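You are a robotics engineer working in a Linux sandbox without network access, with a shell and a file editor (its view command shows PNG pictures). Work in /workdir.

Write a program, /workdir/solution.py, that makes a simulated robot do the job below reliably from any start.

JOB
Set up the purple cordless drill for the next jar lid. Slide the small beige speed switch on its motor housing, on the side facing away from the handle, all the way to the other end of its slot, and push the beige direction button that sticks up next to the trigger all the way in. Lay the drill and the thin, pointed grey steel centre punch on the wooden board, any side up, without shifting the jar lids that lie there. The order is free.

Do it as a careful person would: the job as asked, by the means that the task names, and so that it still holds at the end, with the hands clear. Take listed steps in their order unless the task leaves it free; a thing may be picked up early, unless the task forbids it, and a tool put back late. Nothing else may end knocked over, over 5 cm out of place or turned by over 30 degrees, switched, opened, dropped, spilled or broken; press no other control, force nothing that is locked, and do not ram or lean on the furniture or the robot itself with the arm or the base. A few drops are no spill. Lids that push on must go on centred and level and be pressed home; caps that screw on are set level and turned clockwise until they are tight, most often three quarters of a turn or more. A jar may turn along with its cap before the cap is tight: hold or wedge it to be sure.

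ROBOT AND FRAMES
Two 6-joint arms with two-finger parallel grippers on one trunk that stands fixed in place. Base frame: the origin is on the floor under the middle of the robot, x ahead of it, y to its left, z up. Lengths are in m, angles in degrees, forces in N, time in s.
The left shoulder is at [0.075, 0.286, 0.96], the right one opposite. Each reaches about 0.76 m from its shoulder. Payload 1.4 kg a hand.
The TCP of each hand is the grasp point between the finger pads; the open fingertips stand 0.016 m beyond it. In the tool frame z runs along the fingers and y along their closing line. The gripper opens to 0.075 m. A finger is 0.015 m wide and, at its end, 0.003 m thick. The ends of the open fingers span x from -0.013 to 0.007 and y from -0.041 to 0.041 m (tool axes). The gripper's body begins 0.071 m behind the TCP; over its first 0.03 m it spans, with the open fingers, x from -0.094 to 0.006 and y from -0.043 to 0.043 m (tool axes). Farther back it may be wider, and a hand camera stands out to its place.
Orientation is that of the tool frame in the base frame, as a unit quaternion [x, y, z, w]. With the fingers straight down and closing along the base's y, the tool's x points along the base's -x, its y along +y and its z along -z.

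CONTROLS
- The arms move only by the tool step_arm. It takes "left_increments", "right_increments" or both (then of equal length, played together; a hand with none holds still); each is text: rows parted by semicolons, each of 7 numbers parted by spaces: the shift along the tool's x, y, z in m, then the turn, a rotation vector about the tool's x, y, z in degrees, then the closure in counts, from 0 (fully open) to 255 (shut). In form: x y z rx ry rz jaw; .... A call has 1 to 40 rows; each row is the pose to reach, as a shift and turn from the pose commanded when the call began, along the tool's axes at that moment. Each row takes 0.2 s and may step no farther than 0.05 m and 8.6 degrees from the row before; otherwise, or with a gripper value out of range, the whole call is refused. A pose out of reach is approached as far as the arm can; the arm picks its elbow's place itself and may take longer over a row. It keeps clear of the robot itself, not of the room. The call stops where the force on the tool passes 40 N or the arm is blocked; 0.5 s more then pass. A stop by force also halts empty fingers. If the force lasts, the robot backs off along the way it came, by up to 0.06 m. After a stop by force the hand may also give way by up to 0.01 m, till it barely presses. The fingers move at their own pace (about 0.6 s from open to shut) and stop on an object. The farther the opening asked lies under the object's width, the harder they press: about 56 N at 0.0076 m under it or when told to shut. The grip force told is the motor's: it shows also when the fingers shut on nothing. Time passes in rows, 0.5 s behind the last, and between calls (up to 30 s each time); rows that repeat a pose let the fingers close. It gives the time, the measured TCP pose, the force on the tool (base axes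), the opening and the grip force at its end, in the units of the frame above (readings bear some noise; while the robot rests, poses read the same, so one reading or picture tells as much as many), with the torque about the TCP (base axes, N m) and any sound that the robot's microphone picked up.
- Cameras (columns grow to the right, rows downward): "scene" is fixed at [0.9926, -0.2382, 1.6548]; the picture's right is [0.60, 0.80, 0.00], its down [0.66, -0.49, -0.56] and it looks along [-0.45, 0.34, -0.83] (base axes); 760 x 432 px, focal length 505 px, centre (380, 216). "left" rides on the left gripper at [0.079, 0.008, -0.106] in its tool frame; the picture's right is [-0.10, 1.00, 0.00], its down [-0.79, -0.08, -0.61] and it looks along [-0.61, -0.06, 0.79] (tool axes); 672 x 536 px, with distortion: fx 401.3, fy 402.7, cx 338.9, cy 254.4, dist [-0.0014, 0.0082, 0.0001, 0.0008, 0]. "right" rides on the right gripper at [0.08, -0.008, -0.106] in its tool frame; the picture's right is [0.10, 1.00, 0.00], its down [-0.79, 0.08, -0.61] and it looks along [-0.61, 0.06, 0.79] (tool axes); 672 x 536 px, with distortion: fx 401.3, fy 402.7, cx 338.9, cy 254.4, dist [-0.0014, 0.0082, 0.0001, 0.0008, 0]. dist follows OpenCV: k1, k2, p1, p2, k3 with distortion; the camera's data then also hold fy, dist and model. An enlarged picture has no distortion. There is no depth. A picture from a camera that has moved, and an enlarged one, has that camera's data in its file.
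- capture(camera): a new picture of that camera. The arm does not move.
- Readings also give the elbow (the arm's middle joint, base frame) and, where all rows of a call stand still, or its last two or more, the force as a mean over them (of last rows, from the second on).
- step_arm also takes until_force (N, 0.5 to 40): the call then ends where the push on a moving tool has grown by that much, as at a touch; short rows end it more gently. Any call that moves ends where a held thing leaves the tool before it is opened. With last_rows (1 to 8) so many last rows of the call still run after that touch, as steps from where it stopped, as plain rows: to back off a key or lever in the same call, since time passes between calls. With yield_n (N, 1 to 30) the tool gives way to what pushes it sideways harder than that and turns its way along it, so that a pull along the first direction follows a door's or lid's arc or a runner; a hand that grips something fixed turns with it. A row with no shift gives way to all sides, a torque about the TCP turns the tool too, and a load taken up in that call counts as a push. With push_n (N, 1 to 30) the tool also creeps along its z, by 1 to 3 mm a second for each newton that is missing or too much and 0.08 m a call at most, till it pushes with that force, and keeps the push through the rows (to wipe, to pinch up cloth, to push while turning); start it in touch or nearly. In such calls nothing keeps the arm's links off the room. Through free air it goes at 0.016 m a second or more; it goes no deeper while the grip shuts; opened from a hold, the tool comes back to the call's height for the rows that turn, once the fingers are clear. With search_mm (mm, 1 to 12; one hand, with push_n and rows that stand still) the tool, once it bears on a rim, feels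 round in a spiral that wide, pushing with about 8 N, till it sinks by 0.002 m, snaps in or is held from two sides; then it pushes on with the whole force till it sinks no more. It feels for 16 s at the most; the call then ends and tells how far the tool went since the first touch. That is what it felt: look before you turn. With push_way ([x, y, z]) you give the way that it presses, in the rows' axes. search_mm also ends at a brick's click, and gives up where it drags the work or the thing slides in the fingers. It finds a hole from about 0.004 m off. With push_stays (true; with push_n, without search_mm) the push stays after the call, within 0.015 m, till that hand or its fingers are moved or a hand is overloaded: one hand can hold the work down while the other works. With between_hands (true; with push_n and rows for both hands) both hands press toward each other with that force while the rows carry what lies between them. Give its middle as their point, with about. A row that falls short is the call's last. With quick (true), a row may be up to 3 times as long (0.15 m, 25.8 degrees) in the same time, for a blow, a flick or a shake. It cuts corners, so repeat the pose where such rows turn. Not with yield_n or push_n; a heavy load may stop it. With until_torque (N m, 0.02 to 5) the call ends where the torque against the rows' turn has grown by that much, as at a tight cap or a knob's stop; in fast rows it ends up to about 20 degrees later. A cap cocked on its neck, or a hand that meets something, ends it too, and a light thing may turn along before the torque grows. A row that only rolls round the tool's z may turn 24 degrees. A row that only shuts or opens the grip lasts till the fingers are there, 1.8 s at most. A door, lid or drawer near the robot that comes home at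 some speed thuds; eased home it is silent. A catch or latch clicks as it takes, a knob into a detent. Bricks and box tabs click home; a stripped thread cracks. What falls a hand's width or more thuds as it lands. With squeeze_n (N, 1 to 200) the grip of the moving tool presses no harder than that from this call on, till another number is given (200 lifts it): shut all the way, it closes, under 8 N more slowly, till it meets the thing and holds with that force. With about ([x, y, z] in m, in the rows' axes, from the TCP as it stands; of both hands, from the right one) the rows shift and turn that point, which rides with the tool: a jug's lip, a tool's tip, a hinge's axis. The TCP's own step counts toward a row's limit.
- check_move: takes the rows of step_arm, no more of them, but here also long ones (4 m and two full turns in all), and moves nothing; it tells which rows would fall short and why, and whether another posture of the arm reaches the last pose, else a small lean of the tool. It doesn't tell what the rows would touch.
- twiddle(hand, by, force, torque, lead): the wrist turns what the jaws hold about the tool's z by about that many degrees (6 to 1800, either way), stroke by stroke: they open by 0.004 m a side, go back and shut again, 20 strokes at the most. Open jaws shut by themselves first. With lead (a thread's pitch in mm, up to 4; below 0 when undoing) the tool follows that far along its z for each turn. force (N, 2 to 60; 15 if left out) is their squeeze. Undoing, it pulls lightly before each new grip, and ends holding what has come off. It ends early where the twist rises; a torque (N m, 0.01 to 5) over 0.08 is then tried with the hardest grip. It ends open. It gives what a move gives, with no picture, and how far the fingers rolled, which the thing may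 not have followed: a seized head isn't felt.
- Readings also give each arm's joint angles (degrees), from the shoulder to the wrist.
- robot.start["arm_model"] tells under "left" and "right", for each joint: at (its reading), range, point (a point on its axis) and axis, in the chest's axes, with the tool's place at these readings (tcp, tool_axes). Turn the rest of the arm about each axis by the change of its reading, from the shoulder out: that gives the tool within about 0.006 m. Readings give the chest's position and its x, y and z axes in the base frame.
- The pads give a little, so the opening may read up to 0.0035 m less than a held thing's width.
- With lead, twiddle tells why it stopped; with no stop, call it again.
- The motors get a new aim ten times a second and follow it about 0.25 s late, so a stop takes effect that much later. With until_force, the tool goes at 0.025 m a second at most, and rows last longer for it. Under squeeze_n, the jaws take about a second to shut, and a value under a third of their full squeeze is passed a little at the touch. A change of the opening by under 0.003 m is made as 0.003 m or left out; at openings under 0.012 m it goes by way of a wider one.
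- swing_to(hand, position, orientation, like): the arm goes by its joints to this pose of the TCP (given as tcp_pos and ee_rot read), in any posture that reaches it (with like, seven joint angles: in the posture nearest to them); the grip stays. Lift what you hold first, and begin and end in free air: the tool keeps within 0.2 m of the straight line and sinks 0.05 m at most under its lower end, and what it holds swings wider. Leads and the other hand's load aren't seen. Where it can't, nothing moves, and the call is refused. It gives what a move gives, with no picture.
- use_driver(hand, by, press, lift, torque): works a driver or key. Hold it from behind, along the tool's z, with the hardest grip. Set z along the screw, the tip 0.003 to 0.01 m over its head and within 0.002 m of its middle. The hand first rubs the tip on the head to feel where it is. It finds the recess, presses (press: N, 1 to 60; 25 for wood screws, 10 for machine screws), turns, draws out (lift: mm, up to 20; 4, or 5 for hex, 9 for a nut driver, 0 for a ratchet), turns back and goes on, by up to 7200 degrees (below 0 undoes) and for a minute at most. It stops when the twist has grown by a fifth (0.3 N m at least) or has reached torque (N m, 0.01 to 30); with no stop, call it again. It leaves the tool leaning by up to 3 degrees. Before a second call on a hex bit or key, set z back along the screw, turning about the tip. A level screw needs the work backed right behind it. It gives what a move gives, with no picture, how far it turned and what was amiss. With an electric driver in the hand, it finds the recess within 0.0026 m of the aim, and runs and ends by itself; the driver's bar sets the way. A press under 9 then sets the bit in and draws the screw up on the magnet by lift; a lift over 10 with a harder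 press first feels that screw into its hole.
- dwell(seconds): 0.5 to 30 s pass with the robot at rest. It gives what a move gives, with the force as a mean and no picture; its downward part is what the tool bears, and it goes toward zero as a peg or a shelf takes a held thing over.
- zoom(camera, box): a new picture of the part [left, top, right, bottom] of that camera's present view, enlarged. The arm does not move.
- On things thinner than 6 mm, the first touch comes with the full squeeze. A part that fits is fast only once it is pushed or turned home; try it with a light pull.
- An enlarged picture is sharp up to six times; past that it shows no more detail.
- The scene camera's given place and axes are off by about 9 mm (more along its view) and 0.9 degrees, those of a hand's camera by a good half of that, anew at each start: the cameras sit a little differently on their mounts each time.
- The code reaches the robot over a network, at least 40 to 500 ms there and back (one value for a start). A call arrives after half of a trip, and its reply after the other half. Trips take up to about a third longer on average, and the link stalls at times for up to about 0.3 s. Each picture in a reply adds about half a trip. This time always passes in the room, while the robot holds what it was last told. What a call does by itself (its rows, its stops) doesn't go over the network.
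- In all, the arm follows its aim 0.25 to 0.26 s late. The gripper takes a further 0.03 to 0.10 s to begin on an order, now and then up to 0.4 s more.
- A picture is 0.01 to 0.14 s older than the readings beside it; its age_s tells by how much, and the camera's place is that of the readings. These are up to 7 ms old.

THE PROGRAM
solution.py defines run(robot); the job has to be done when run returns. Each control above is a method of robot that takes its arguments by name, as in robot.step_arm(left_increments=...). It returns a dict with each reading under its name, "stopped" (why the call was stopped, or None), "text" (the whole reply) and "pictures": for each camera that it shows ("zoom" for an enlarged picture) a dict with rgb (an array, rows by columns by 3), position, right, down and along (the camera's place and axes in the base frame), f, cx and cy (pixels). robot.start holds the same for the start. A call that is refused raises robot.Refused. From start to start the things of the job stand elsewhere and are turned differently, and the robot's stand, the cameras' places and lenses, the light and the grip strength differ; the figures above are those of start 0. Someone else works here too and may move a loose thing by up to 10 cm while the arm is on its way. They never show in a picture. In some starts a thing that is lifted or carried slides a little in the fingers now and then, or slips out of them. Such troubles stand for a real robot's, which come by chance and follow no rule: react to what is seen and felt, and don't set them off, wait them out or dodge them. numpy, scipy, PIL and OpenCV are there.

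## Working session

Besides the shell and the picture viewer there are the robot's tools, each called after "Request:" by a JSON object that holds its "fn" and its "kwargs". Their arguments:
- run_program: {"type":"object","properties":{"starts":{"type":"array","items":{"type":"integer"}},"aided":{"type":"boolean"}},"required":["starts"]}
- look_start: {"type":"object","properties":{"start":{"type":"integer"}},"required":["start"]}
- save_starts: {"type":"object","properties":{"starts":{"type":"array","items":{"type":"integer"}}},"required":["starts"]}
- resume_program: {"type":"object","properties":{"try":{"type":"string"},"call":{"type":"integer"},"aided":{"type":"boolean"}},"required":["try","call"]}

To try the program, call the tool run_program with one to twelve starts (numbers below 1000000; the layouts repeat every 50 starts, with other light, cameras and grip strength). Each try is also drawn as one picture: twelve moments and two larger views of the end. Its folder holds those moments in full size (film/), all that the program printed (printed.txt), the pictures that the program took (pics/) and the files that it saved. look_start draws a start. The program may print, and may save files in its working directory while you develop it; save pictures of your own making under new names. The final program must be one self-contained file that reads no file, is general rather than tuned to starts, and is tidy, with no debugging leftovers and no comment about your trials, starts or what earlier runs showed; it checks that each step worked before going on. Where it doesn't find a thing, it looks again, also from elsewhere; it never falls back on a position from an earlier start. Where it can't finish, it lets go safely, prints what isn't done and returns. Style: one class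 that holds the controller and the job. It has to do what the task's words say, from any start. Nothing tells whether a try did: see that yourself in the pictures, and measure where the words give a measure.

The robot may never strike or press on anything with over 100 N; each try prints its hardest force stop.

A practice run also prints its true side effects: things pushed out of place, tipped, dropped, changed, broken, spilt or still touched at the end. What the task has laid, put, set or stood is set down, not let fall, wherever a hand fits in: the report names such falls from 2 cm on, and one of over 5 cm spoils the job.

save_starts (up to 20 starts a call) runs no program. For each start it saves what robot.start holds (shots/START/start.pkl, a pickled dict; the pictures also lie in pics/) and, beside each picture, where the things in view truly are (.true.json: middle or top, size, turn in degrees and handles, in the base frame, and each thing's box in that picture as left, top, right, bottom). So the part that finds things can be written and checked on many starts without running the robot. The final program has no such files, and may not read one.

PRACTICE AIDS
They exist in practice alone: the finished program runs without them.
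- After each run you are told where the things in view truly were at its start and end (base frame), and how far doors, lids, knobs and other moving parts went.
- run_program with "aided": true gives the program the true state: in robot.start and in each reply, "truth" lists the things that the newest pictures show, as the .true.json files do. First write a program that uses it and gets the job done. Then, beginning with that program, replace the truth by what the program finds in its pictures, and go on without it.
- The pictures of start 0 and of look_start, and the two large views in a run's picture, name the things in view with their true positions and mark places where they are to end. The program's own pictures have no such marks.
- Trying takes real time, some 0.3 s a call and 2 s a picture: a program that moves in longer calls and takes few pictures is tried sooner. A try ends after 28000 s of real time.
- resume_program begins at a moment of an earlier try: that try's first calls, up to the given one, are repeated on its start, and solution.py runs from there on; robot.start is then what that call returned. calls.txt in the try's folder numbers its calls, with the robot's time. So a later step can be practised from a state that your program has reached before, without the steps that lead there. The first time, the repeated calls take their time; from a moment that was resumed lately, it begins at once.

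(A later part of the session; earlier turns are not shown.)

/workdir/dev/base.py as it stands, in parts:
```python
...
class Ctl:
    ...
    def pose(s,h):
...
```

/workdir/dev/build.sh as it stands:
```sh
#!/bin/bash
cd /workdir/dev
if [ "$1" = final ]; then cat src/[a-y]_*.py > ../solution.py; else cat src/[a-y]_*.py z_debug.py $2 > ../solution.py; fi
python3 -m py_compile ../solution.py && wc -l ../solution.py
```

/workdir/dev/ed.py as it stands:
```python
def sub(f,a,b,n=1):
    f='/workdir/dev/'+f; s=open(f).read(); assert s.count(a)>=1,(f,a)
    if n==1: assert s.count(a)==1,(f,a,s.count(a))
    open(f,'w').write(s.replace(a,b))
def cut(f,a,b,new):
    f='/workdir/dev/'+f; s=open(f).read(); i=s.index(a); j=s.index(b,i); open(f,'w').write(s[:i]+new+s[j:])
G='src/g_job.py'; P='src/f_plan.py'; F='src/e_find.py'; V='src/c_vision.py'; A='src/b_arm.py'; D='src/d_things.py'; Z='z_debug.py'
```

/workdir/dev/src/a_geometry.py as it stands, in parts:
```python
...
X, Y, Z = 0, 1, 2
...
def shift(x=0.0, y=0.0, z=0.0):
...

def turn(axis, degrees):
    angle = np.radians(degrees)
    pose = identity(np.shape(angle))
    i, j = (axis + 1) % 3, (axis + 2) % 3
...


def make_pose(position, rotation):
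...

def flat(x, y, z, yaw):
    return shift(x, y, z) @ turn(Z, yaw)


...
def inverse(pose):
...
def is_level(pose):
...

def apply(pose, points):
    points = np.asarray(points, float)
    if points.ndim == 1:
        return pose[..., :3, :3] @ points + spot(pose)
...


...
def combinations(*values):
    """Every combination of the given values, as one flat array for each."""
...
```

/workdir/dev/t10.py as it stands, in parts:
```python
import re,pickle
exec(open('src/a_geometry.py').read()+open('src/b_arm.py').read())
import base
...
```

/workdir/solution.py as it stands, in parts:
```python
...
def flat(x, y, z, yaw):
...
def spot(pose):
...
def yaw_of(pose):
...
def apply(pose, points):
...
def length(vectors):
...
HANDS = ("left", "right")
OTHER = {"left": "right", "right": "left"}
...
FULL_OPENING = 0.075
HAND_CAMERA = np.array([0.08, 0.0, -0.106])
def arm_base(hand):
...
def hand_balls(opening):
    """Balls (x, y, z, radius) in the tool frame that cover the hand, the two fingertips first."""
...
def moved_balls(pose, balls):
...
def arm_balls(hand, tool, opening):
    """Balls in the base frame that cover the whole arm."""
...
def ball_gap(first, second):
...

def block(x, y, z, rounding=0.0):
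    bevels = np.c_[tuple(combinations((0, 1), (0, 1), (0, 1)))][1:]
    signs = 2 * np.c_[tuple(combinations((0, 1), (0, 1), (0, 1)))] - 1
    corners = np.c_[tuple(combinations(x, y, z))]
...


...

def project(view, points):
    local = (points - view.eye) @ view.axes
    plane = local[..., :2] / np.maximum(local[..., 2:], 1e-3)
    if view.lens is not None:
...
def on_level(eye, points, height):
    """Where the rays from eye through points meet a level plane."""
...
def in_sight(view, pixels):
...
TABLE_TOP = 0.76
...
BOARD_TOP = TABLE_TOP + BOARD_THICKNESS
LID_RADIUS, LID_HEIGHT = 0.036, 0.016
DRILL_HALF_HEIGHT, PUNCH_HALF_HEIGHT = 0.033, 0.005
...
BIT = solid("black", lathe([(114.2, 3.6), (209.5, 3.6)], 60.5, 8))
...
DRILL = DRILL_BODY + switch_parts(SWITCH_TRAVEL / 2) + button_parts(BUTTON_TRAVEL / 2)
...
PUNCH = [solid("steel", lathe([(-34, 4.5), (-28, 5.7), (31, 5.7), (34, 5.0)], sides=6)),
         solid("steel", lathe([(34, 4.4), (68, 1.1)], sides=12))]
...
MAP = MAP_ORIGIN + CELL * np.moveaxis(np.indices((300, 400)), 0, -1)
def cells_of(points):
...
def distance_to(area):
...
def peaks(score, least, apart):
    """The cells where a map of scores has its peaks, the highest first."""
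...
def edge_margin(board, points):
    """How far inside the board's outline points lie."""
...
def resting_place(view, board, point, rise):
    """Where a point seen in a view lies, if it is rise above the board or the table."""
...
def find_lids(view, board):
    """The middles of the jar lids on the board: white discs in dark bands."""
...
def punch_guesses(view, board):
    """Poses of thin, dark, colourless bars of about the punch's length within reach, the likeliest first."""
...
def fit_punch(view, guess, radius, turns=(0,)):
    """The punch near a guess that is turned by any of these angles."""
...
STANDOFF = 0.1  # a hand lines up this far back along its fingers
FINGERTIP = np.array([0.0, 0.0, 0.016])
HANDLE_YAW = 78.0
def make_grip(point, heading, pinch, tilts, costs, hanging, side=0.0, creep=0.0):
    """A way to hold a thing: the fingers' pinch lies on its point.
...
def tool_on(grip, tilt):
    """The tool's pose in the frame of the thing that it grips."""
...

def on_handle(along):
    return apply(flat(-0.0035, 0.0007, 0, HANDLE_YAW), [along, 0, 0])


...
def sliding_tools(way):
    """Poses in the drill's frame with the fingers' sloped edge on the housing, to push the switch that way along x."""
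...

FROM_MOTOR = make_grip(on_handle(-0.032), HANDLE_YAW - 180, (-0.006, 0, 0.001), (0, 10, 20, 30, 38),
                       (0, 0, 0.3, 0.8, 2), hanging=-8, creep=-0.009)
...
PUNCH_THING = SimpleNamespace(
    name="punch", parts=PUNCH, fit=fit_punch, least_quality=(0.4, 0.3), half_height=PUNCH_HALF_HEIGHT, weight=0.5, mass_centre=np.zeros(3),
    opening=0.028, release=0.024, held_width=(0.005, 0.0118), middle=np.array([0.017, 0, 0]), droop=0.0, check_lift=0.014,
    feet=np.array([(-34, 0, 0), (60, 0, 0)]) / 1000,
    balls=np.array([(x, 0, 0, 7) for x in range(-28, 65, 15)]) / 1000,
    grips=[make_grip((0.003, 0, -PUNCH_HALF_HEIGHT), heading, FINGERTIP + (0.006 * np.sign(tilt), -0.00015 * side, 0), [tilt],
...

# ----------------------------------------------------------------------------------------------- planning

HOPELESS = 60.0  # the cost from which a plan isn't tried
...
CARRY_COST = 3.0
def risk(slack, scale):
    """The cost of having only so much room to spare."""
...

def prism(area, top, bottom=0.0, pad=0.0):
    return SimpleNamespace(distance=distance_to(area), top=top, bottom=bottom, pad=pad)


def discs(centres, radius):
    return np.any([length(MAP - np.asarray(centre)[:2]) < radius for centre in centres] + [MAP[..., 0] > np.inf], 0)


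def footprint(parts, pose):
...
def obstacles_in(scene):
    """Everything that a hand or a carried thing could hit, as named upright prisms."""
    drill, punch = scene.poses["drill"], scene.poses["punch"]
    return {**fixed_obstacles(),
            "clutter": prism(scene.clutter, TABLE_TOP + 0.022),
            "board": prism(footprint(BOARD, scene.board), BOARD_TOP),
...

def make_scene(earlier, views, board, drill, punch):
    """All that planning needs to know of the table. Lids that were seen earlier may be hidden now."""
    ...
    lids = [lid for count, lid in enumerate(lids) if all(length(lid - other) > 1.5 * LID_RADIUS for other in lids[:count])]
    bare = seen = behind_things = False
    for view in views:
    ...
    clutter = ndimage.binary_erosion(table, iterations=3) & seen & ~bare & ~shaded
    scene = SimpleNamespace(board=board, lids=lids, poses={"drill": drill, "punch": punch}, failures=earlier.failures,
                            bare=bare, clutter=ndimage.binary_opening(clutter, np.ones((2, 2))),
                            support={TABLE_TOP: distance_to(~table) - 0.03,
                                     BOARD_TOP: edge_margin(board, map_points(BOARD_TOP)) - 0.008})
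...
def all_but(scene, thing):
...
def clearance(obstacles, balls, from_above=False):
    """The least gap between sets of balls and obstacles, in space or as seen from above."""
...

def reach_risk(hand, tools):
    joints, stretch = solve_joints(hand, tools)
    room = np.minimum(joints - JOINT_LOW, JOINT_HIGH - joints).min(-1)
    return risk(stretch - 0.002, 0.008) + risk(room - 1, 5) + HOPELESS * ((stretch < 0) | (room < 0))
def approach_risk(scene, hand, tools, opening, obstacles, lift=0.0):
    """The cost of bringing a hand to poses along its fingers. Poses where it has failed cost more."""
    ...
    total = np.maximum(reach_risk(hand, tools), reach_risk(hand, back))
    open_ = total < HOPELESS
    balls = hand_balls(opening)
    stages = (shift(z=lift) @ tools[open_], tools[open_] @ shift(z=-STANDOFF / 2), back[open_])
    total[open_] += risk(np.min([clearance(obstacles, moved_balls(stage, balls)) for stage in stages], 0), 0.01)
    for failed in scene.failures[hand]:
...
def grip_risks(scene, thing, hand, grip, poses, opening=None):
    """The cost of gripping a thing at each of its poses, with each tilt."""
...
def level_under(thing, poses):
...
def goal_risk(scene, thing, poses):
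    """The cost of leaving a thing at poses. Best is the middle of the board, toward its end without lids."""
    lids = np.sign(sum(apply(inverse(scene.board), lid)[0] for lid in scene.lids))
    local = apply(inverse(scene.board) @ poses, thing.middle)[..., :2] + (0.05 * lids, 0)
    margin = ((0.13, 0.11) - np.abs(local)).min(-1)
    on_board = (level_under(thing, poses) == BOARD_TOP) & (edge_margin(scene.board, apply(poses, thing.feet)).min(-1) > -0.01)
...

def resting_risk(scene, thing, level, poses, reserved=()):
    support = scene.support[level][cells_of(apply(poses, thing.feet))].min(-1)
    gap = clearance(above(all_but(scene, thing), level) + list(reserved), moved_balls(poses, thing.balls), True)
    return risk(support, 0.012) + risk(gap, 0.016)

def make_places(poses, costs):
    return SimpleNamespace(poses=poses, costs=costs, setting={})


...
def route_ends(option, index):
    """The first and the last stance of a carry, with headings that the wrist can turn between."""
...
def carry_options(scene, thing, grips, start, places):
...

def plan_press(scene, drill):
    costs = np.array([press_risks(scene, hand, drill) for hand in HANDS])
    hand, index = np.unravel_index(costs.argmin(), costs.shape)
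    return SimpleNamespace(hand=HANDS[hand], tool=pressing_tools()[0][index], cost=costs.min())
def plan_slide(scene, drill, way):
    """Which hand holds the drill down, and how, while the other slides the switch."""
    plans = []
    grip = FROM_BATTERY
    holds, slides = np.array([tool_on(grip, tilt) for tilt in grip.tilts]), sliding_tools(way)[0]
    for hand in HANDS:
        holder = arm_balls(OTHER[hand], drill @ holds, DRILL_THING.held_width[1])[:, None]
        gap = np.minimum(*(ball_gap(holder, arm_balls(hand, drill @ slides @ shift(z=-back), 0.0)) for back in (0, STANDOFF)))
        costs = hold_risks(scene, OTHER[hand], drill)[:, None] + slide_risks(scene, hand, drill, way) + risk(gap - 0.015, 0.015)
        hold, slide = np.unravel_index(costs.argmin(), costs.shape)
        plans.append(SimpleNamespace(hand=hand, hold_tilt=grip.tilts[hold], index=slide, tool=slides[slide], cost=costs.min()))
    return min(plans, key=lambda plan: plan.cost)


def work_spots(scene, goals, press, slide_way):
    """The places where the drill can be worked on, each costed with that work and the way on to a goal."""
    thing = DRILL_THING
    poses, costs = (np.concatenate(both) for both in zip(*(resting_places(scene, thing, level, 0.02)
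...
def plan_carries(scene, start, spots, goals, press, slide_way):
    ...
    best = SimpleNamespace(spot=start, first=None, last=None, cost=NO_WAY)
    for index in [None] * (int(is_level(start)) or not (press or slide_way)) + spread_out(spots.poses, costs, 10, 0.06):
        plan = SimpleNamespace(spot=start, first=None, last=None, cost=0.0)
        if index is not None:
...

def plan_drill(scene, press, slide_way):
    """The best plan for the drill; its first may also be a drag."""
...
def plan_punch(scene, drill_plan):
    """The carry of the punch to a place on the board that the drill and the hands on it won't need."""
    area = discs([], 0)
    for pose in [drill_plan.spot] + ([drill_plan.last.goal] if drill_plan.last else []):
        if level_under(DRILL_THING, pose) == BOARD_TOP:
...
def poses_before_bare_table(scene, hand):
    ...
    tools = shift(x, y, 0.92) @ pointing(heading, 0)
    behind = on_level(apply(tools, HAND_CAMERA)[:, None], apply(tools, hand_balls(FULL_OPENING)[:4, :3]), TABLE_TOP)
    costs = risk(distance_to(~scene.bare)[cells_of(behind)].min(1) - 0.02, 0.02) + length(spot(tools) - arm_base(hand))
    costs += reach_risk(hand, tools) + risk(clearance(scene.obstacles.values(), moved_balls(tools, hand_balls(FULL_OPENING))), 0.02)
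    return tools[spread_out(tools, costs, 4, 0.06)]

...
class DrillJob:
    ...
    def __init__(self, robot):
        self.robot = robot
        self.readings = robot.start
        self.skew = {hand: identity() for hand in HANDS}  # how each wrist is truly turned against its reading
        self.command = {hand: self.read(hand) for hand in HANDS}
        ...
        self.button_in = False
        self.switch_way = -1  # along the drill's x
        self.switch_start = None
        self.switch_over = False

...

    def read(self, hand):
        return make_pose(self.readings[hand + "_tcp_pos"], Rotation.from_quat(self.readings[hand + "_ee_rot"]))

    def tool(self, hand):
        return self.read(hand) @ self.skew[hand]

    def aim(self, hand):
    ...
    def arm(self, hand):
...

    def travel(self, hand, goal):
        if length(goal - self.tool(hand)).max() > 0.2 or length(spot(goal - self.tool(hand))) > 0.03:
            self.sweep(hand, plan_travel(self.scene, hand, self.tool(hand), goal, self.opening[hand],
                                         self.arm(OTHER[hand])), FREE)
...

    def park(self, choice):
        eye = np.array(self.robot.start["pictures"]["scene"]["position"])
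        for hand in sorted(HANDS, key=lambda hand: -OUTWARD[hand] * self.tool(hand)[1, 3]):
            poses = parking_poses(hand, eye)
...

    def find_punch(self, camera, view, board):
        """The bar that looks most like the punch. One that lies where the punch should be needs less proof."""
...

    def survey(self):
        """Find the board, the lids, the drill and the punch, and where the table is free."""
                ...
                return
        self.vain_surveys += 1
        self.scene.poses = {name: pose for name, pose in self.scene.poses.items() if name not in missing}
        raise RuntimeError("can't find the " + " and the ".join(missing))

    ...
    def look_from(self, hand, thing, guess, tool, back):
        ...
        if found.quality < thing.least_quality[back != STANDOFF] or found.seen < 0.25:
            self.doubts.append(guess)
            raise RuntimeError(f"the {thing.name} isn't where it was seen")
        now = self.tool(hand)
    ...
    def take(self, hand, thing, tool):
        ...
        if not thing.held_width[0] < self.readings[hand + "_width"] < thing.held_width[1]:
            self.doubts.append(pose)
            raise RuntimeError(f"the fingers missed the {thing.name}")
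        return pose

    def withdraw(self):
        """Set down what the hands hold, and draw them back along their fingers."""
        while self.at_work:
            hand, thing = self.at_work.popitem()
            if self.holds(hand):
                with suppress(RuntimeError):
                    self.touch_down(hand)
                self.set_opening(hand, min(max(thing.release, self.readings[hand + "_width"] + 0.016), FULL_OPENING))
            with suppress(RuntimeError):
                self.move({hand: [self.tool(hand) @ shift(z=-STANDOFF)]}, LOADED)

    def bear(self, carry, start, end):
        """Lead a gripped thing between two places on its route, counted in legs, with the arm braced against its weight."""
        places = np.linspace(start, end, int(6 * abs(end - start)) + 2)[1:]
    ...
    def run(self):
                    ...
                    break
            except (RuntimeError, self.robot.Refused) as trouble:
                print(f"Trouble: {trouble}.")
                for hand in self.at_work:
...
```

```bash
cd /workdir/dev; python3 - <<'E'
from ed import *
cut(G,'    def find_punch(self','    def survey(self)','''    def punch_credit(self, guess):
        """A bar needs less proof where the punch should be, and more far from there or where it has been doubted."""
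        credit = -0.1 * sum(length(spot(guess - pose)) < 0.03 for pose in self.doubts)
        if "punch" in self.scene.poses:
            away = length(spot(guess - self.scene.poses["punch"]))
            credit += np.interp(away, (0.03, 0.04, 0.15, 0.16), (0.12, 0, 0, -0.1))
        return credit

    def find_punch(self, camera, view, board):
        """The bar that looks most like the punch; failing that, the punch's last pose if that is out of sight."""
        known = [self.scene.poses["punch"]] if "punch" in self.scene.poses else []
        best, best_quality = None, 0.5
        for guess in sorted(punch_guesses(view, board) + known, key=self.punch_credit, reverse=True)[:12]:
            found = fit_punch(self.close_up(camera, view, spot(guess)), guess, 0.02, (0, 180))
            if found.seen > 0.5 and found.quality + self.punch_credit(guess) > best_quality:
                centre = resting_place(view, board, spot(found.pose), PUNCH_HALF_HEIGHT)
                best, best_quality = flat(*centre, yaw_of(found.pose)), found.quality + self.punch_credit(guess)
            if best_quality > 0.62:
                break
        if best is None and known and camera == "scene":
            if not in_sight(view, project(view, apply(known[0], PUNCH_THING.balls[:, :3]))).all():
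                return known[0]
        return best

    def doubt(self, thing, pose):
        """From close by, the thing wasn't at this pose."""
        self.doubts.append(pose)
        self.scene.poses.pop(thing.name, None)

''')
sub(G,'''            self.doubts.append(guess)
''','''            self.doubt(thing, guess)
''')
sub(G,'''            self.doubts.append(pose)
            raise RuntimeError(f"the fingers''','''            self.doubt(thing, pose)
            raise RuntimeError(f"the fingers''')
sub(G,'''        self.vain_surveys += 1
''','''        self.vain_surveys += 1
        self.doubts.clear()
''')
E
python3 - <<'E'
print(sorted([(0,'a'),(0,'b'),(1,'c')],key=lambda x:x[0],reverse=True))
E
cd /workdir/dev; ./build.sh final; awk 'length>120' ../solution.py | wc -l; awk 'length>110' ../solution.py | wc -l; python3 -m pyflakes ../solution.py 2>&1 | head -3
```

```text
[(1, 'c'), (0, 'a'), (0, 'b')]
1745 ../solution.py
27
97
python3.13: No module named pyflakes
```

```bash
cd /workdir/dev; for f in src/*.py; do awk -v f=$(basename $f) 'length>120 {print f":"FNR": "$0}' $f; done; python3 - <<'E'
import ast,collections,re
src=open('/workdir/solution.py').read(); t=ast.parse(src)
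loads=collections.Counter(n.id for n in ast.walk(t) if isinstance(n,ast.Name) and isinstance(n.ctx,ast.Load))
attrs=collections.Counter(n.attr for n in ast.walk(t) if isinstance(n,ast.Attribute) and isinstance(n.ctx,ast.Load))
for n in t.body:
    if isinstance(n,ast.FunctionDef) and not loads[n.name]: print('unused fn',n.name)
    if isinstance(n,ast.Assign):
        for x in ast.walk(n.targets[0]):
            if isinstance(x,ast.Name) and not loads[x.id]: print('unused const',x.id)
for f in ast.walk(t):
    if isinstance(f,ast.FunctionDef):
        l={n.id for n in ast.walk(f) if isinstance(n,ast.Name) and isinstance(n.ctx,ast.Load)}
        s={n.id for n in ast.walk(f) if isinstance(n,ast.Name) and isinstance(n.ctx,ast.Store)}|{a.arg for a in f.args.args}
        if s-l-{'_'}: print(f.name,'unused',s-l-{'_'})
    if isinstance(f,ast.Call) and getattr(f.func,'id','')=='SimpleNamespace':
        for k in f.keywords:
            if not attrs[k.arg]: print('unused field',k.arg)
    if isinstance(f,ast.ClassDef):
        for m in f.body:
            if isinstance(m,ast.FunctionDef) and not attrs[m.name]: print('unused method',m.name)
print([f.name for f in ast.walk(t) if isinstance(f,ast.FunctionDef) and not ast.get_docstring(f) and f.end_lineno-f.lineno>3])
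E
```

```text
e_find.py:126:     return [np.r_[MAP[cell], BOARD_TOP] for cell in peaks(filled, 0.45, 1.7 * LID_RADIUS) if white[cell] and banded[cell]]
e_find.py:163:     return [flat(*resting_place(view, board, np.r_[MAP[cell], height], PUNCH_HALF_HEIGHT), yaws[np.argmax(scores, 0)[cell]])
e_find.py:250:     """How bright, and how beige as against purple, rows of points on the drill (in mm) look; nan where they are hidden."""
f_plan.py:57: COLLAR_GRIPS = [make_grip((0.059, 0.0605, 0), heading, (-0.002, 0, 0.004), [tilt], [(side / 12)**2 + tilt / 40], tilt, side)
f_plan.py:61:     name="drill", parts=DRILL, fit=fit_drill_near, least_quality=(0.35, 0.35), half_height=DRILL_HALF_HEIGHT, weight=10.5, mass_centre=np.array([0.015, 0.01, 0]),
f_plan.py:64:     balls=np.array([(-40, 60, 0, 31), (0, 60, 0, 33), (40, 60, 0, 30), (85, 60, 0, 19), (0, 5, 0, 26), (-12, -40, 0, 25),
f_plan.py:68:     name="punch", parts=PUNCH, fit=fit_punch, least_quality=(0.4, 0.3), half_height=PUNCH_HALF_HEIGHT, weight=0.5, mass_centre=np.zeros(3),
f_plan.py:69:     opening=0.028, release=0.024, held_width=(0.005, 0.0118), middle=np.array([0.017, 0, 0]), droop=0.0, check_lift=0.014,
f_plan.py:72:     grips=[make_grip((0.003, 0, -PUNCH_HALF_HEIGHT), heading, FINGERTIP + (0.006 * np.sign(tilt), -0.00015 * side, 0), [tilt],
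f_plan.py:114:             "drill": prism(footprint([part for part in DRILL if part is not BIT], drill), drill[2, 3] + DRILL_HALF_HEIGHT),
f_plan.py:125:     lids = [lid for count, lid in enumerate(lids) if all(length(lid - other) > 1.5 * LID_RADIUS for other in lids[:count])]
f_plan.py:194:     return grip.costs + approach_risk(scene, hand, tools, opening or thing.opening, all_but(scene, thing), thing.check_lift)
f_plan.py:206:     on_board = (level_under(thing, poses) == BOARD_TOP) & (edge_margin(scene.board, apply(poses, thing.feet)).min(-1) > -0.01)
f_plan.py:287:         gap = np.minimum(clearance(near, load).min(-1), clearance(near, moved_balls(tools, hand_balls(thing.held_width[1]))))
f_plan.py:361:         gap = np.minimum(*(ball_gap(holder, arm_balls(hand, drill @ slides @ shift(z=-back), 0.0)) for back in (0, STANDOFF)))
f_plan.py:362:         costs = hold_risks(scene, OTHER[hand], drill)[:, None] + slide_risks(scene, hand, drill, way) + risk(gap - 0.015, 0.015)
f_plan.py:364:         plans.append(SimpleNamespace(hand=hand, hold_tilt=grip.tilts[hold], index=slide, tool=slides[slide], cost=costs.min()))
f_plan.py:375:         return np.min([hold_risks(scene, OTHER[hand], drills).min(-1) + slide_risks(scene, hand, drills, slide_way).min(-1)
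f_plan.py:431:     ends = make_places(ways[-1], 10 * np.hypot(x, y) + np.abs(yaw) / 30 + np.maximum(resting.max(0) - resting[0], resting[-1]))
f_plan.py:432:     taking = np.min([grip_risks(scene, thing, hand, grip, ends.poses).min(-1) for hand in HANDS for grip in thing.grips], 0)
f_plan.py:436:     for index in spread_out(ends.poses, after + np.min([option.costs for option in options], 0), 3, 0.06) if options else []:
f_plan.py:475:     carry = best_carry(scene, PUNCH_THING, scene.poses["punch"], make_places(goals.poses[likely], goals.costs[likely]), 4)
f_plan.py:512:     costs += reach_risk(hand, tools) + risk(clearance(scene.obstacles.values(), moved_balls(tools, hand_balls(FULL_OPENING))), 0.02)
g_job.py:271:         righting = make_pose(spot(now), Rotation.from_rotvec(np.cross(found.pose[:3, 2], guess[:3, 2]))) @ shift(*-spot(now))
g_job.py:323:         """Lead a gripped thing between two places on its route, counted in legs, with the arm braced against its weight."""
g_job.py:377:         """Whether the speed switch has gone the length of its slot. The more pushes it had, the more a gap is put down to sight."""
g_job.py:384:         """One hand holds the drill down by its handle; the other pushes the switch, ever harder till it is seen to be over."""
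unused fn run
unused method __init__
unused field index
['shift', 'turn', 'apply', 'block', 'project', 'hide_balls', 'in_sight', 'blurred', 'fixed_obstacles', 'leaving', '__init__', 'travel', 'park', 'left_to_do', 'run']
```

```bash
cd /workdir/dev; cat all18.sh; cat t18.py | head -50
```

```text
python3 t18.py $(seq 0 2 49) > /tmp/p_even.txt 2>&1 & python3 t18.py $(seq 1 2 49) > /tmp/p_odd.txt 2>&1; wait; cat /tmp/p_even.txt /tmp/p_odd.txt | sort -n
from t14 import *
def mkscene(i):
    T=truth(i); b=T['pine backing board']; B=flat(*b['centre'][:2],BOARD_TOP,b['yaw']); D=tpose(T['cordless drill']); D[2,3]=0.793
    P=tpose(T['centre punch'])@shift(x=0.017)@turn(Z,180)
    sq=abs(T['cordless drill']['yaw']-90)<1
    # table from the drill: edge 0.155 beyond its centre on the switch side
    local=(MAP-spot(D)[:2])@D[:2,:2]; table=local[...,1]<0.155
    m=[t for n,t in T.items() if n=='chalk marker']; clutter=np.zeros_like(table)
    for n,t in T.items():
        if ('marker' in n or 'sticker' in n) and 'size' in t:
            h=np.array(t['size'][:2])*500; clutter|=footprint([solid('black',block((-h[0],h[0]),(-h[1],h[1]),(0,5)))],flat(*t['centre'],t.get('yaw',0)))
    sc=SimpleNamespace(board=B,lids=list(apply(B,[[.065,-.041,0],[.157,.063,0]])),poses={'drill':D,'punch':P},clutter=clutter,failures={h:[] for h in HANDS})
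    sc.support={TABLE_TOP:distance_to(~table)-0.03,BOARD_TOP:edge_margin(B,map_points(BOARD_TOP))-0.008}
    sc.obstacles=obstacles_in(sc); sc.table=table
    return sc
def pic(sc,plan,pc):
    im=np.full(MAP.shape[:2]+(3,),60,np.uint8); im[sc.table]=220; im[sc.clutter]=(255,120,120); im[footprint(BOARD,sc.board)]=(170,120,60); im[discs(sc.lids,LID_RADIUS)]=255; im[area_under(PLATFORM.corners)]=0
    im[footprint(DRILL,sc.poses['drill'])]=(150,150,150); im[footprint(PUNCH,sc.poses['punch'])]=0
    if plan:
        if plan.first: im[footprint(DRILL,plan.first.goal)]=(0,200,200)
        im[footprint(DRILL,plan.spot)]=(0,120,255)
        if plan.last: im[footprint(DRILL,plan.last.goal)]=(130,0,200)
    if pc: im[footprint(PUNCH,pc.goal)]=(0,200,0)
    return np.ascontiguousarray(im[40:280,60:340][::-1,::-1])
def desc(c): return '-' if c is None else f"{c.hand[0]}G{int(c.grip.heading)} t{c.route[0,4]:.0f}>{c.route[-1,4]:.0f} s{c.grip.side:.0f} up{1000*(c.route[-2,2]-c.route[-1,2]):.0f} c{c.cost:.1f}"
if __name__=='__main__':
  for i in map(int,sys.argv[1:]):
    sc=mkscene(i); t0=time.time(); keep=sc.obstacles.pop('punch'); plan=pc=None
    try:
        plan=plan_drill(sc,True,-1); t1=time.time(); sc.obstacles['punch']=keep
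        sl=plan_slide(sc,plan.spot,-1); pr=plan_press(sc,plan.spot)
        print(i,f'{plan.cost:.1f}','|',desc(plan.first),'| W',spot(plan.spot)[:2].round(2),round(yaw_of(plan.spot)),f'| sl {sl.hand[0]}{sl.index} {sl.cost:.1f} pr {pr.cost:.1f} |',desc(plan.last),end=' ')
        pc=plan_punch(sc,plan); print('| P',desc(pc),f'| {t1-t0:.0f}s {time.time()-t1:.0f}s',flush=True)
    except RuntimeError as e: print(i,e,flush=True)
    cv2.imwrite(f'/tmp/plan{i}.png',pic(sc,plan,pc)[...,::-1])
```

```bash
cd /workdir/dev; cp -r src bak/src_ctx8b; time bash all18.sh > /tmp/base18.txt; cut -c1-170 /tmp/base18.txt | awk '{print $1, $2}' | tr '\n' ';'
```

```text
0 24.3;1 18.0;2 17.9;3 21.7;4 23.5;5 18.0;6 23.0;7 22.4;8 28.1;9 16.3;10 18.9;11 24.9;12 19.7;13 18.6;14 17.8;15 18.4;16 16.7;17 17.2;18 17.8;19 14.1;20 20.0;21 15.3;22 24.1;23 27.7;24 18.9;25 16.9;26 29.2;27 23.9;28 25.9;29 24.1;30 16.7;31 21.7;32 29.6;33 19.4;34 26.4;35 23.2;36 17.9;37 17.9;38 28.8;39 25.5;40 22.7;41 37.5;42 17.2;43 17.4;44 25.0;45 21.5;46 14.2;47 22.9;48 18.5;49 17.7;
real	1m44.607s
user	3m3.889s
sys	0m2.366s
```

```bash
cd /workdir/dev; cat > /tmp/e2.py <<'E'
from ed import *
GEO='src/a_geometry.py'
# ---- geometry
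sub(GEO,'''def turn(axis, degrees):
''','''def turn(axis, degrees):
    """A turn about X, Y or Z."""
''')
sub(GEO,'''def flat(x, y, z, yaw):
''','''def flat(x, y, z, yaw):
    """A level pose."""
''')
sub(GEO,'''def apply(pose, points):
''','''def apply(pose, points):
    """Points that are given in a pose's frame, in the frame around it."""
''')
# ---- vision
sub(V,'''def block(x, y, z, rounding=0.0):
''','''def block(x, y, z, rounding=0.0):
    """The corners of a box with rounded edges, from its ranges along the axes."""
''')
sub(V,'''def project(view, points):
''','''def project(view, points):
    """The pixels at which points are seen."""
''')
# ---- finding
sub(F,'''    return [np.r_[MAP[cell], BOARD_TOP] for cell in peaks(filled, 0.45, 1.7 * LID_RADIUS) if white[cell] and banded[cell]]
''','''    cells = peaks(filled, 0.45, 1.7 * LID_RADIUS)
    return [np.r_[MAP[cell], BOARD_TOP] for cell in cells if white[cell] and banded[cell]]
''')
sub(F,'''    return [flat(*resting_place(view, board, np.r_[MAP[cell], height], PUNCH_HALF_HEIGHT), yaws[np.argmax(scores, 0)[cell]])
''','''    best_yaws = yaws[np.argmax(scores, 0)]
    return [flat(*resting_place(view, board, np.r_[MAP[cell], height], PUNCH_HALF_HEIGHT), best_yaws[cell])
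''')
sub(F,'''"""How bright, and how beige as against purple, rows of points on the drill (in mm) look; nan where they are hidden."""''',
 '''"""How bright and how beige rows of points on the drill (in mm) look; nan where they are hidden."""''')
# ---- things to handle
cut(P,'FROM_MOTOR = make_grip','# ----------------------------------------------------------------------------------------------- planning','''# The handle is gripped with the hand leaning from the motor's or from the battery's side.
FROM_MOTOR = make_grip(on_handle(-0.032), HANDLE_YAW - 180, (-0.006, 0, 0.001), (0, 10, 20, 30, 38),
                       (0, 0, 0.3, 0.8, 2), hanging=-8, creep=-0.009)
FROM_BATTERY = make_grip(on_handle(-0.023), HANDLE_YAW, (-0.005, 0, 0.002), (20, 28, 35, 42, 48),
                         (1.2, 0.5, 0, 0.5, 3), hanging=52, creep=0.014)
COLLAR_GRIPS = [
    make_grip((0.059, 0.0605, 0), heading, (-0.002, 0, 0.004), [tilt], [(side / 12)**2 + tilt / 40], tilt, side)
    for heading, tilts in ((180, (10, 20, 30, 38)), (0, (0, 15)))
    for tilt, side in zip(*combinations(tilts, (0, -10, 10, -16, 16)))]
SHANK_GRIPS = [
    make_grip((0.003, 0, -PUNCH_HALF_HEIGHT), heading, FINGERTIP + (0.006 * np.sign(tilt), -0.00015 * side, 0),
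              [tilt], [abs(tilt) / 25 + (side / 12)**2], tilt, side)
    for heading, tilt, side in zip(*combinations((0, 180), (-22, -10, 0, 15, 30, 38), (0, -12, 12, -24, 24)))]

DRILL_THING = SimpleNamespace(
    name="drill", parts=DRILL, grips=[FROM_MOTOR, FROM_BATTERY], fit=fit_drill_near,
    least_quality=(0.35, 0.35),  # of a fit from the standoff, and of one from nearer
    opening=FULL_OPENING, release=0.062, held_width=(0.034, 0.056),
    hover=0.0,  # the hand stops so high over its grip and feels its way down from there
    weight=10.5, mass_centre=np.array([0.015, 0.01, 0]), droop=10.0,
    half_height=DRILL_HALF_HEIGHT, middle=np.zeros(3),
    feet=np.array([(-30, 60, 0), (35, 60, 0), (0, -97, 0)]) / 1000,
    balls=np.array([(-40, 60, 0, 31), (0, 60, 0, 33), (40, 60, 0, 30), (85, 60, 0, 19), (0, 5, 0, 26),
                    (-12, -40, 0, 25), (-24, -100, 0, 34), (12, -100, 0, 34),
                    *((x, 60, 0, 8) for x in range(115, 210, 15))]) / 1000)
PUNCH_THING = SimpleNamespace(
    name="punch", parts=PUNCH, grips=SHANK_GRIPS, fit=fit_punch,
    least_quality=(0.4, 0.3),
    opening=0.028, release=0.024, held_width=(0.005, 0.0118),
    hover=0.014,
    weight=0.5, mass_centre=np.zeros(3), droop=0.0,
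    half_height=PUNCH_HALF_HEIGHT, middle=np.array([0.017, 0, 0]),
    feet=np.array([(-34, 0, 0), (60, 0, 0)]) / 1000,
    balls=np.array([(x, 0, 0, 7) for x in range(-28, 65, 15)]) / 1000)

''')
sub(G,'thing.check_lift','thing.hover',2)
sub(P,'''def on_handle(along):
''','''def on_handle(along):
    """A point on the middle line of the drill's handle."""
''')
sub(P,'''def prism(area, top, bottom=0.0, pad=0.0):
''','''def prism(area, top, bottom=0.0, pad=0.0):
    """An upright obstacle over an area of the map."""
''')
sub(P,'''    return np.any([length(MAP - np.asarray(centre)[:2]) < radius for centre in centres] + [MAP[..., 0] > np.inf], 0)
''','''    area = np.zeros(MAP.shape[:2], bool)
    for centre in centres:
        area |= length(MAP - centre[:2]) < radius
    return area
''')
sub(P,'''    drill, punch = scene.poses["drill"], scene.poses["punch"]
''','''    drill, punch = scene.poses["drill"], scene.poses["punch"]
    body = [part for part in DRILL if part is not BIT]
''')
sub(P,'footprint([part for part in DRILL if part is not BIT], drill)','footprint(body, drill)')
cut(P,'def make_scene(','    bare = seen = behind_things','''def lids_on(board, views, earlier):
    """The lids in these views, and those that were seen earlier and may be hidden now."""
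    candidates = [lid for view in views for lid in find_lids(view, board)]
    candidates += [apply(board @ inverse(earlier.board), lid) for lid in earlier.lids]
    return [lid for count, lid in enumerate(candidates)
            if all(length(lid - other) > 1.5 * LID_RADIUS for other in candidates[:count])]


def make_scene(earlier, views, board, drill, punch):
    """All that planning needs to know of the table: what lies where, and what can bear a thing."""
    if earlier.board is not None:
        board = board @ turn(Z, 180 * (board[:3, 0] @ earlier.board[:3, 0] < 0))
''')
sub(P,'''    scene = SimpleNamespace(board=board, lids=lids, poses={"drill": drill, "punch": punch}, failures=earlier.failures,
                            bare=bare, clutter=ndimage.binary_opening(clutter, np.ones((2, 2))),
''','''    scene = SimpleNamespace(board=board, lids=lids_on(board, views, earlier), poses={"drill": drill, "punch": punch},
                            failures=earlier.failures, bare=bare,
                            clutter=ndimage.binary_opening(clutter, np.ones((2, 2))),
''')
sub(P,'''def reach_risk(hand, tools):
''','''def reach_risk(hand, tools):
    """The cost of tool poses near the ends of the arm's reach or of its joints' ranges."""
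''')
sub(P,'''    open_ = total < HOPELESS
    balls = hand_balls(opening)
    stages = (shift(z=lift) @ tools[open_], tools[open_] @ shift(z=-STANDOFF / 2), back[open_])
    total[open_] += risk(''','''    reached = total < HOPELESS
    balls = hand_balls(opening)
    stages = (shift(z=lift) @ tools[reached], tools[reached] @ shift(z=-STANDOFF / 2), back[reached])
    total[reached] += risk(''')
sub(P,'''    return grip.costs + approach_risk(scene, hand, tools, opening or thing.opening, all_but(scene, thing), thing.check_lift)
''','''    return grip.costs + approach_risk(scene, hand, tools, opening or thing.opening, all_but(scene, thing), thing.hover)
''')
sub(P,'''    on_board = (level_under(thing, poses) == BOARD_TOP) & (edge_margin(scene.board, apply(poses, thing.feet)).min(-1) > -0.01)
''','''    on_board = edge_margin(scene.board, apply(poses, thing.feet)).min(-1) > -0.01
    on_board &= level_under(thing, poses) == BOARD_TOP
''')
sub(P,'''    lids = np.sign(sum(apply(inverse(scene.board), lid)[0] for lid in scene.lids))
    local = apply(inverse(scene.board) @ poses, thing.middle)[..., :2] + (0.05 * lids, 0)
''','''    lids_end = np.sign(sum(apply(inverse(scene.board), lid)[0] for lid in scene.lids))
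    local = apply(inverse(scene.board) @ poses, thing.middle)[..., :2] + (0.05 * lids_end, 0)
''')
sub(P,'''def resting_risk(scene, thing, level, poses, reserved=()):
''','''def resting_risk(scene, thing, level, poses, reserved=()):
    """The cost of a thing lying at poses near the edge of what bears it, or near other things."""
''')
sub(P,'''def make_places(poses, costs):
''','''def make_places(poses, costs):
    """Poses to bring a thing to. What it costs to set it down there is kept in setting once it is known."""
''')
sub(P,'''        gap = np.minimum(clearance(near, load).min(-1), clearance(near, moved_balls(tools, hand_balls(thing.held_width[1]))))
''','''        fingers = moved_balls(tools, hand_balls(thing.held_width[1]))
        gap = np.minimum(clearance(near, load).min(-1), clearance(near, fingers))
''')
sub(P,'''def plan_press(scene, drill):
''','''def plan_press(scene, drill):
    """Which hand pushes the direction button, and how."""
''')
cut(P,'    plans = []\n    grip = FROM_BATTERY','def work_spots','''    plans = []
    tilts, slides = FROM_BATTERY.tilts, sliding_tools(way)[0]
    holds = np.array([tool_on(FROM_BATTERY, tilt) for tilt in tilts])
    for hand in HANDS:
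        holder = arm_balls(OTHER[hand], drill @ holds, DRILL_THING.held_width[1])[:, None]
        sliders = [arm_balls(hand, drill @ slides @ shift(z=-back), 0.0) for back in (0, STANDOFF)]
        gap = np.min([ball_gap(holder, slider) for slider in sliders], 0)
        costs = hold_risks(scene, OTHER[hand], drill)[:, None] + slide_risks(scene, hand, drill, way)
        costs += risk(gap - 0.015, 0.015)
        hold, slide = np.unravel_index(costs.argmin(), costs.shape)
        plans.append(SimpleNamespace(hand=hand, hold_tilt=tilts[hold], tool=slides[slide], cost=costs.min()))
    return min(plans, key=lambda plan: plan.cost)


''')
sub(P,'''        return np.min([hold_risks(scene, OTHER[hand], drills).min(-1) + slide_risks(scene, hand, drills, slide_way).min(-1)
                       for hand in HANDS], 0)
''','''        return np.min([hold_risks(scene, OTHER[hand], drills).min(-1)
                       + slide_risks(scene, hand, drills, slide_way).min(-1) for hand in HANDS], 0)
''')
sub(P,'''    for index in [None] * (int(is_level(start)) or not (press or slide_way)) + spread_out(spots.poses, costs, 10, 0.06):
''','''    in_place = [None] if is_level(start) or not (press or slide_way) else []
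    for index in in_place + spread_out(spots.poses, costs, 10, 0.06):
''')
cut(P,'    ends = make_places(ways[-1]','def plan_drill','''    brushing = np.maximum(resting.max(0) - resting[0], resting[-1])
    ends = make_places(ways[-1], 10 * np.hypot(x, y) + np.abs(yaw) / 30 + brushing)
    options = carry_options(scene, thing, COLLAR_GRIPS, start, ends)
    if not options:
        return []
    taking = [grip_risks(scene, thing, hand, grip, ends.poses).min(-1) for hand in HANDS for grip in thing.grips]
    after = np.minimum(CARRY_COST + 2 * np.min(taking, 0), np.inf if work_left else goal_risk(scene, thing, ends.poses))
    found = []
    for index in spread_out(ends.poses, after + np.min([option.costs for option in options], 0), 3, 0.06):
        option = min(options, key=lambda option: option.costs[index])
        found.append(make_carry(option, index, route_ends(option, index).repeat(2, 0), 0.0, 0.0))
    return found


''')
sub(P,'''    carry = best_carry(scene, PUNCH_THING, scene.poses["punch"], make_places(goals.poses[likely], goals.costs[likely]), 4)
''','''    goals = make_places(goals.poses[likely], goals.costs[likely])
    carry = best_carry(scene, PUNCH_THING, scene.poses["punch"], goals, 4)
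''')
sub(P,'''    area = discs([], 0)
''','''    area = np.zeros(MAP.shape[:2], bool)
''')
cut(P,'    behind = on_level(apply(tools, HAND_CAMERA)','    return tools[spread_out(tools, costs, 4','''    balls = moved_balls(tools, hand_balls(FULL_OPENING))
    behind = on_level(apply(tools, HAND_CAMERA)[:, None], balls[:, :4, :3], TABLE_TOP)
    costs = risk(distance_to(~scene.bare)[cells_of(behind)].min(1) - 0.02, 0.02) + length(spot(tools) - arm_base(hand))
    costs += reach_risk(hand, tools) + risk(clearance(scene.obstacles.values(), balls), 0.02)
''')
# ---- the job
sub(G,'''        righting = make_pose(spot(now), Rotation.from_rotvec(np.cross(found.pose[:3, 2], guess[:3, 2]))) @ shift(*-spot(now))
''','''        tilt = Rotation.from_rotvec(np.cross(found.pose[:3, 2], guess[:3, 2]))
        righting = make_pose(spot(now), tilt) @ shift(*-spot(now))
''')
sub(G,'"""Lead a gripped thing between two places on its route, counted in legs, with the arm braced against its weight."""','"""Lead a gripped thing between two places on its route, with the arm braced against its weight."""')
sub(G,'"""Whether the speed switch has gone the length of its slot. The more pushes it had, the more a gap is put down to sight."""',
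 '"""Whether the switch has gone the length of its slot. After more pushes, more of a gap is put down to sight."""'.replace('Whether the switch has gone the length of its slot.','Whether the switch has run the length of its slot.').replace('After more pushes, more of a gap is put down to sight.','Each push allows for a little more misreading.'))
sub(G,'"""One hand holds the drill down by its handle; the other pushes the switch, ever harder till it is seen to be over."""','"""One hand holds the drill down; the other pushes the speed switch, ever harder till it is seen to be over."""')
sub(G,'''    def travel(self, hand, goal):
''','''    def travel(self, hand, goal):
        """Take a free hand to about a pose, clear of the things and of the other arm."""
''')
sub(G,'''    def park(self, choice):
''','''    def park(self, choice):
        """Take both arms out of the fixed camera's way, to their first or their second choice of places."""
''')
sub(G,'''    def read(self, hand):
''','''    def read(self, hand):
        """The tool's pose as the motors tell it."""
''')
sub(G,'''    def tool(self, hand):
''','''    def tool(self, hand):
        """The tool's pose, set right by what its camera has shown."""
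''')
sub(G,'''        self.switch_way = -1  # along the drill's x
        self.switch_start = None
''','''        self.switch_start = None  # where the speed switch was first seen
        self.switch_way = -1  # the way that it has to go, along the drill's x
''')
sub(G,'''        self.robot = robot
''','''        self.robot = robot
        self.troubles = (RuntimeError, robot.Refused)
''')
cut(G,'    def withdraw(self):','    def bear(self','''    def withdraw(self):
        """Set down what the hands hold, and draw them back along their fingers."""
        while self.at_work:
            hand, thing = self.at_work.popitem()
            if self.holds(hand):
                with suppress(*self.troubles):
                    self.touch_down(hand)
                with suppress(*self.troubles):
                    self.set_opening(hand, np.clip(self.readings[hand + "_width"] + 0.016, thing.release, FULL_OPENING))
            with suppress(*self.troubles):
                self.move({hand: [self.tool(hand) @ shift(z=-STANDOFF)]}, LOADED)

''')
sub(G,'''            except (RuntimeError, self.robot.Refused) as trouble:
''','''            except self.troubles as trouble:
''')
sub('t18.py','{sl.hand[0]}{sl.index}','{sl.hand[0]}')
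E
PYTHONPATH=. python3 /tmp/e2.py && ./build.sh final && awk 'length>120 {print FNR": "$0}' ../solution.py; bash all18.sh > /tmp/new18.txt; diff <(awk '{print $1,$2,$NF=""}' /tmp/base18.txt) <(awk '{print $1,$2,$NF=""}' /tmp/new18.txt) && diff <(grep -o "| P .*|" /tmp/base18.txt) <(grep -o "| P .*|" /tmp/new18.txt) && echo same
```

```text
1797 ../solution.py
same
```

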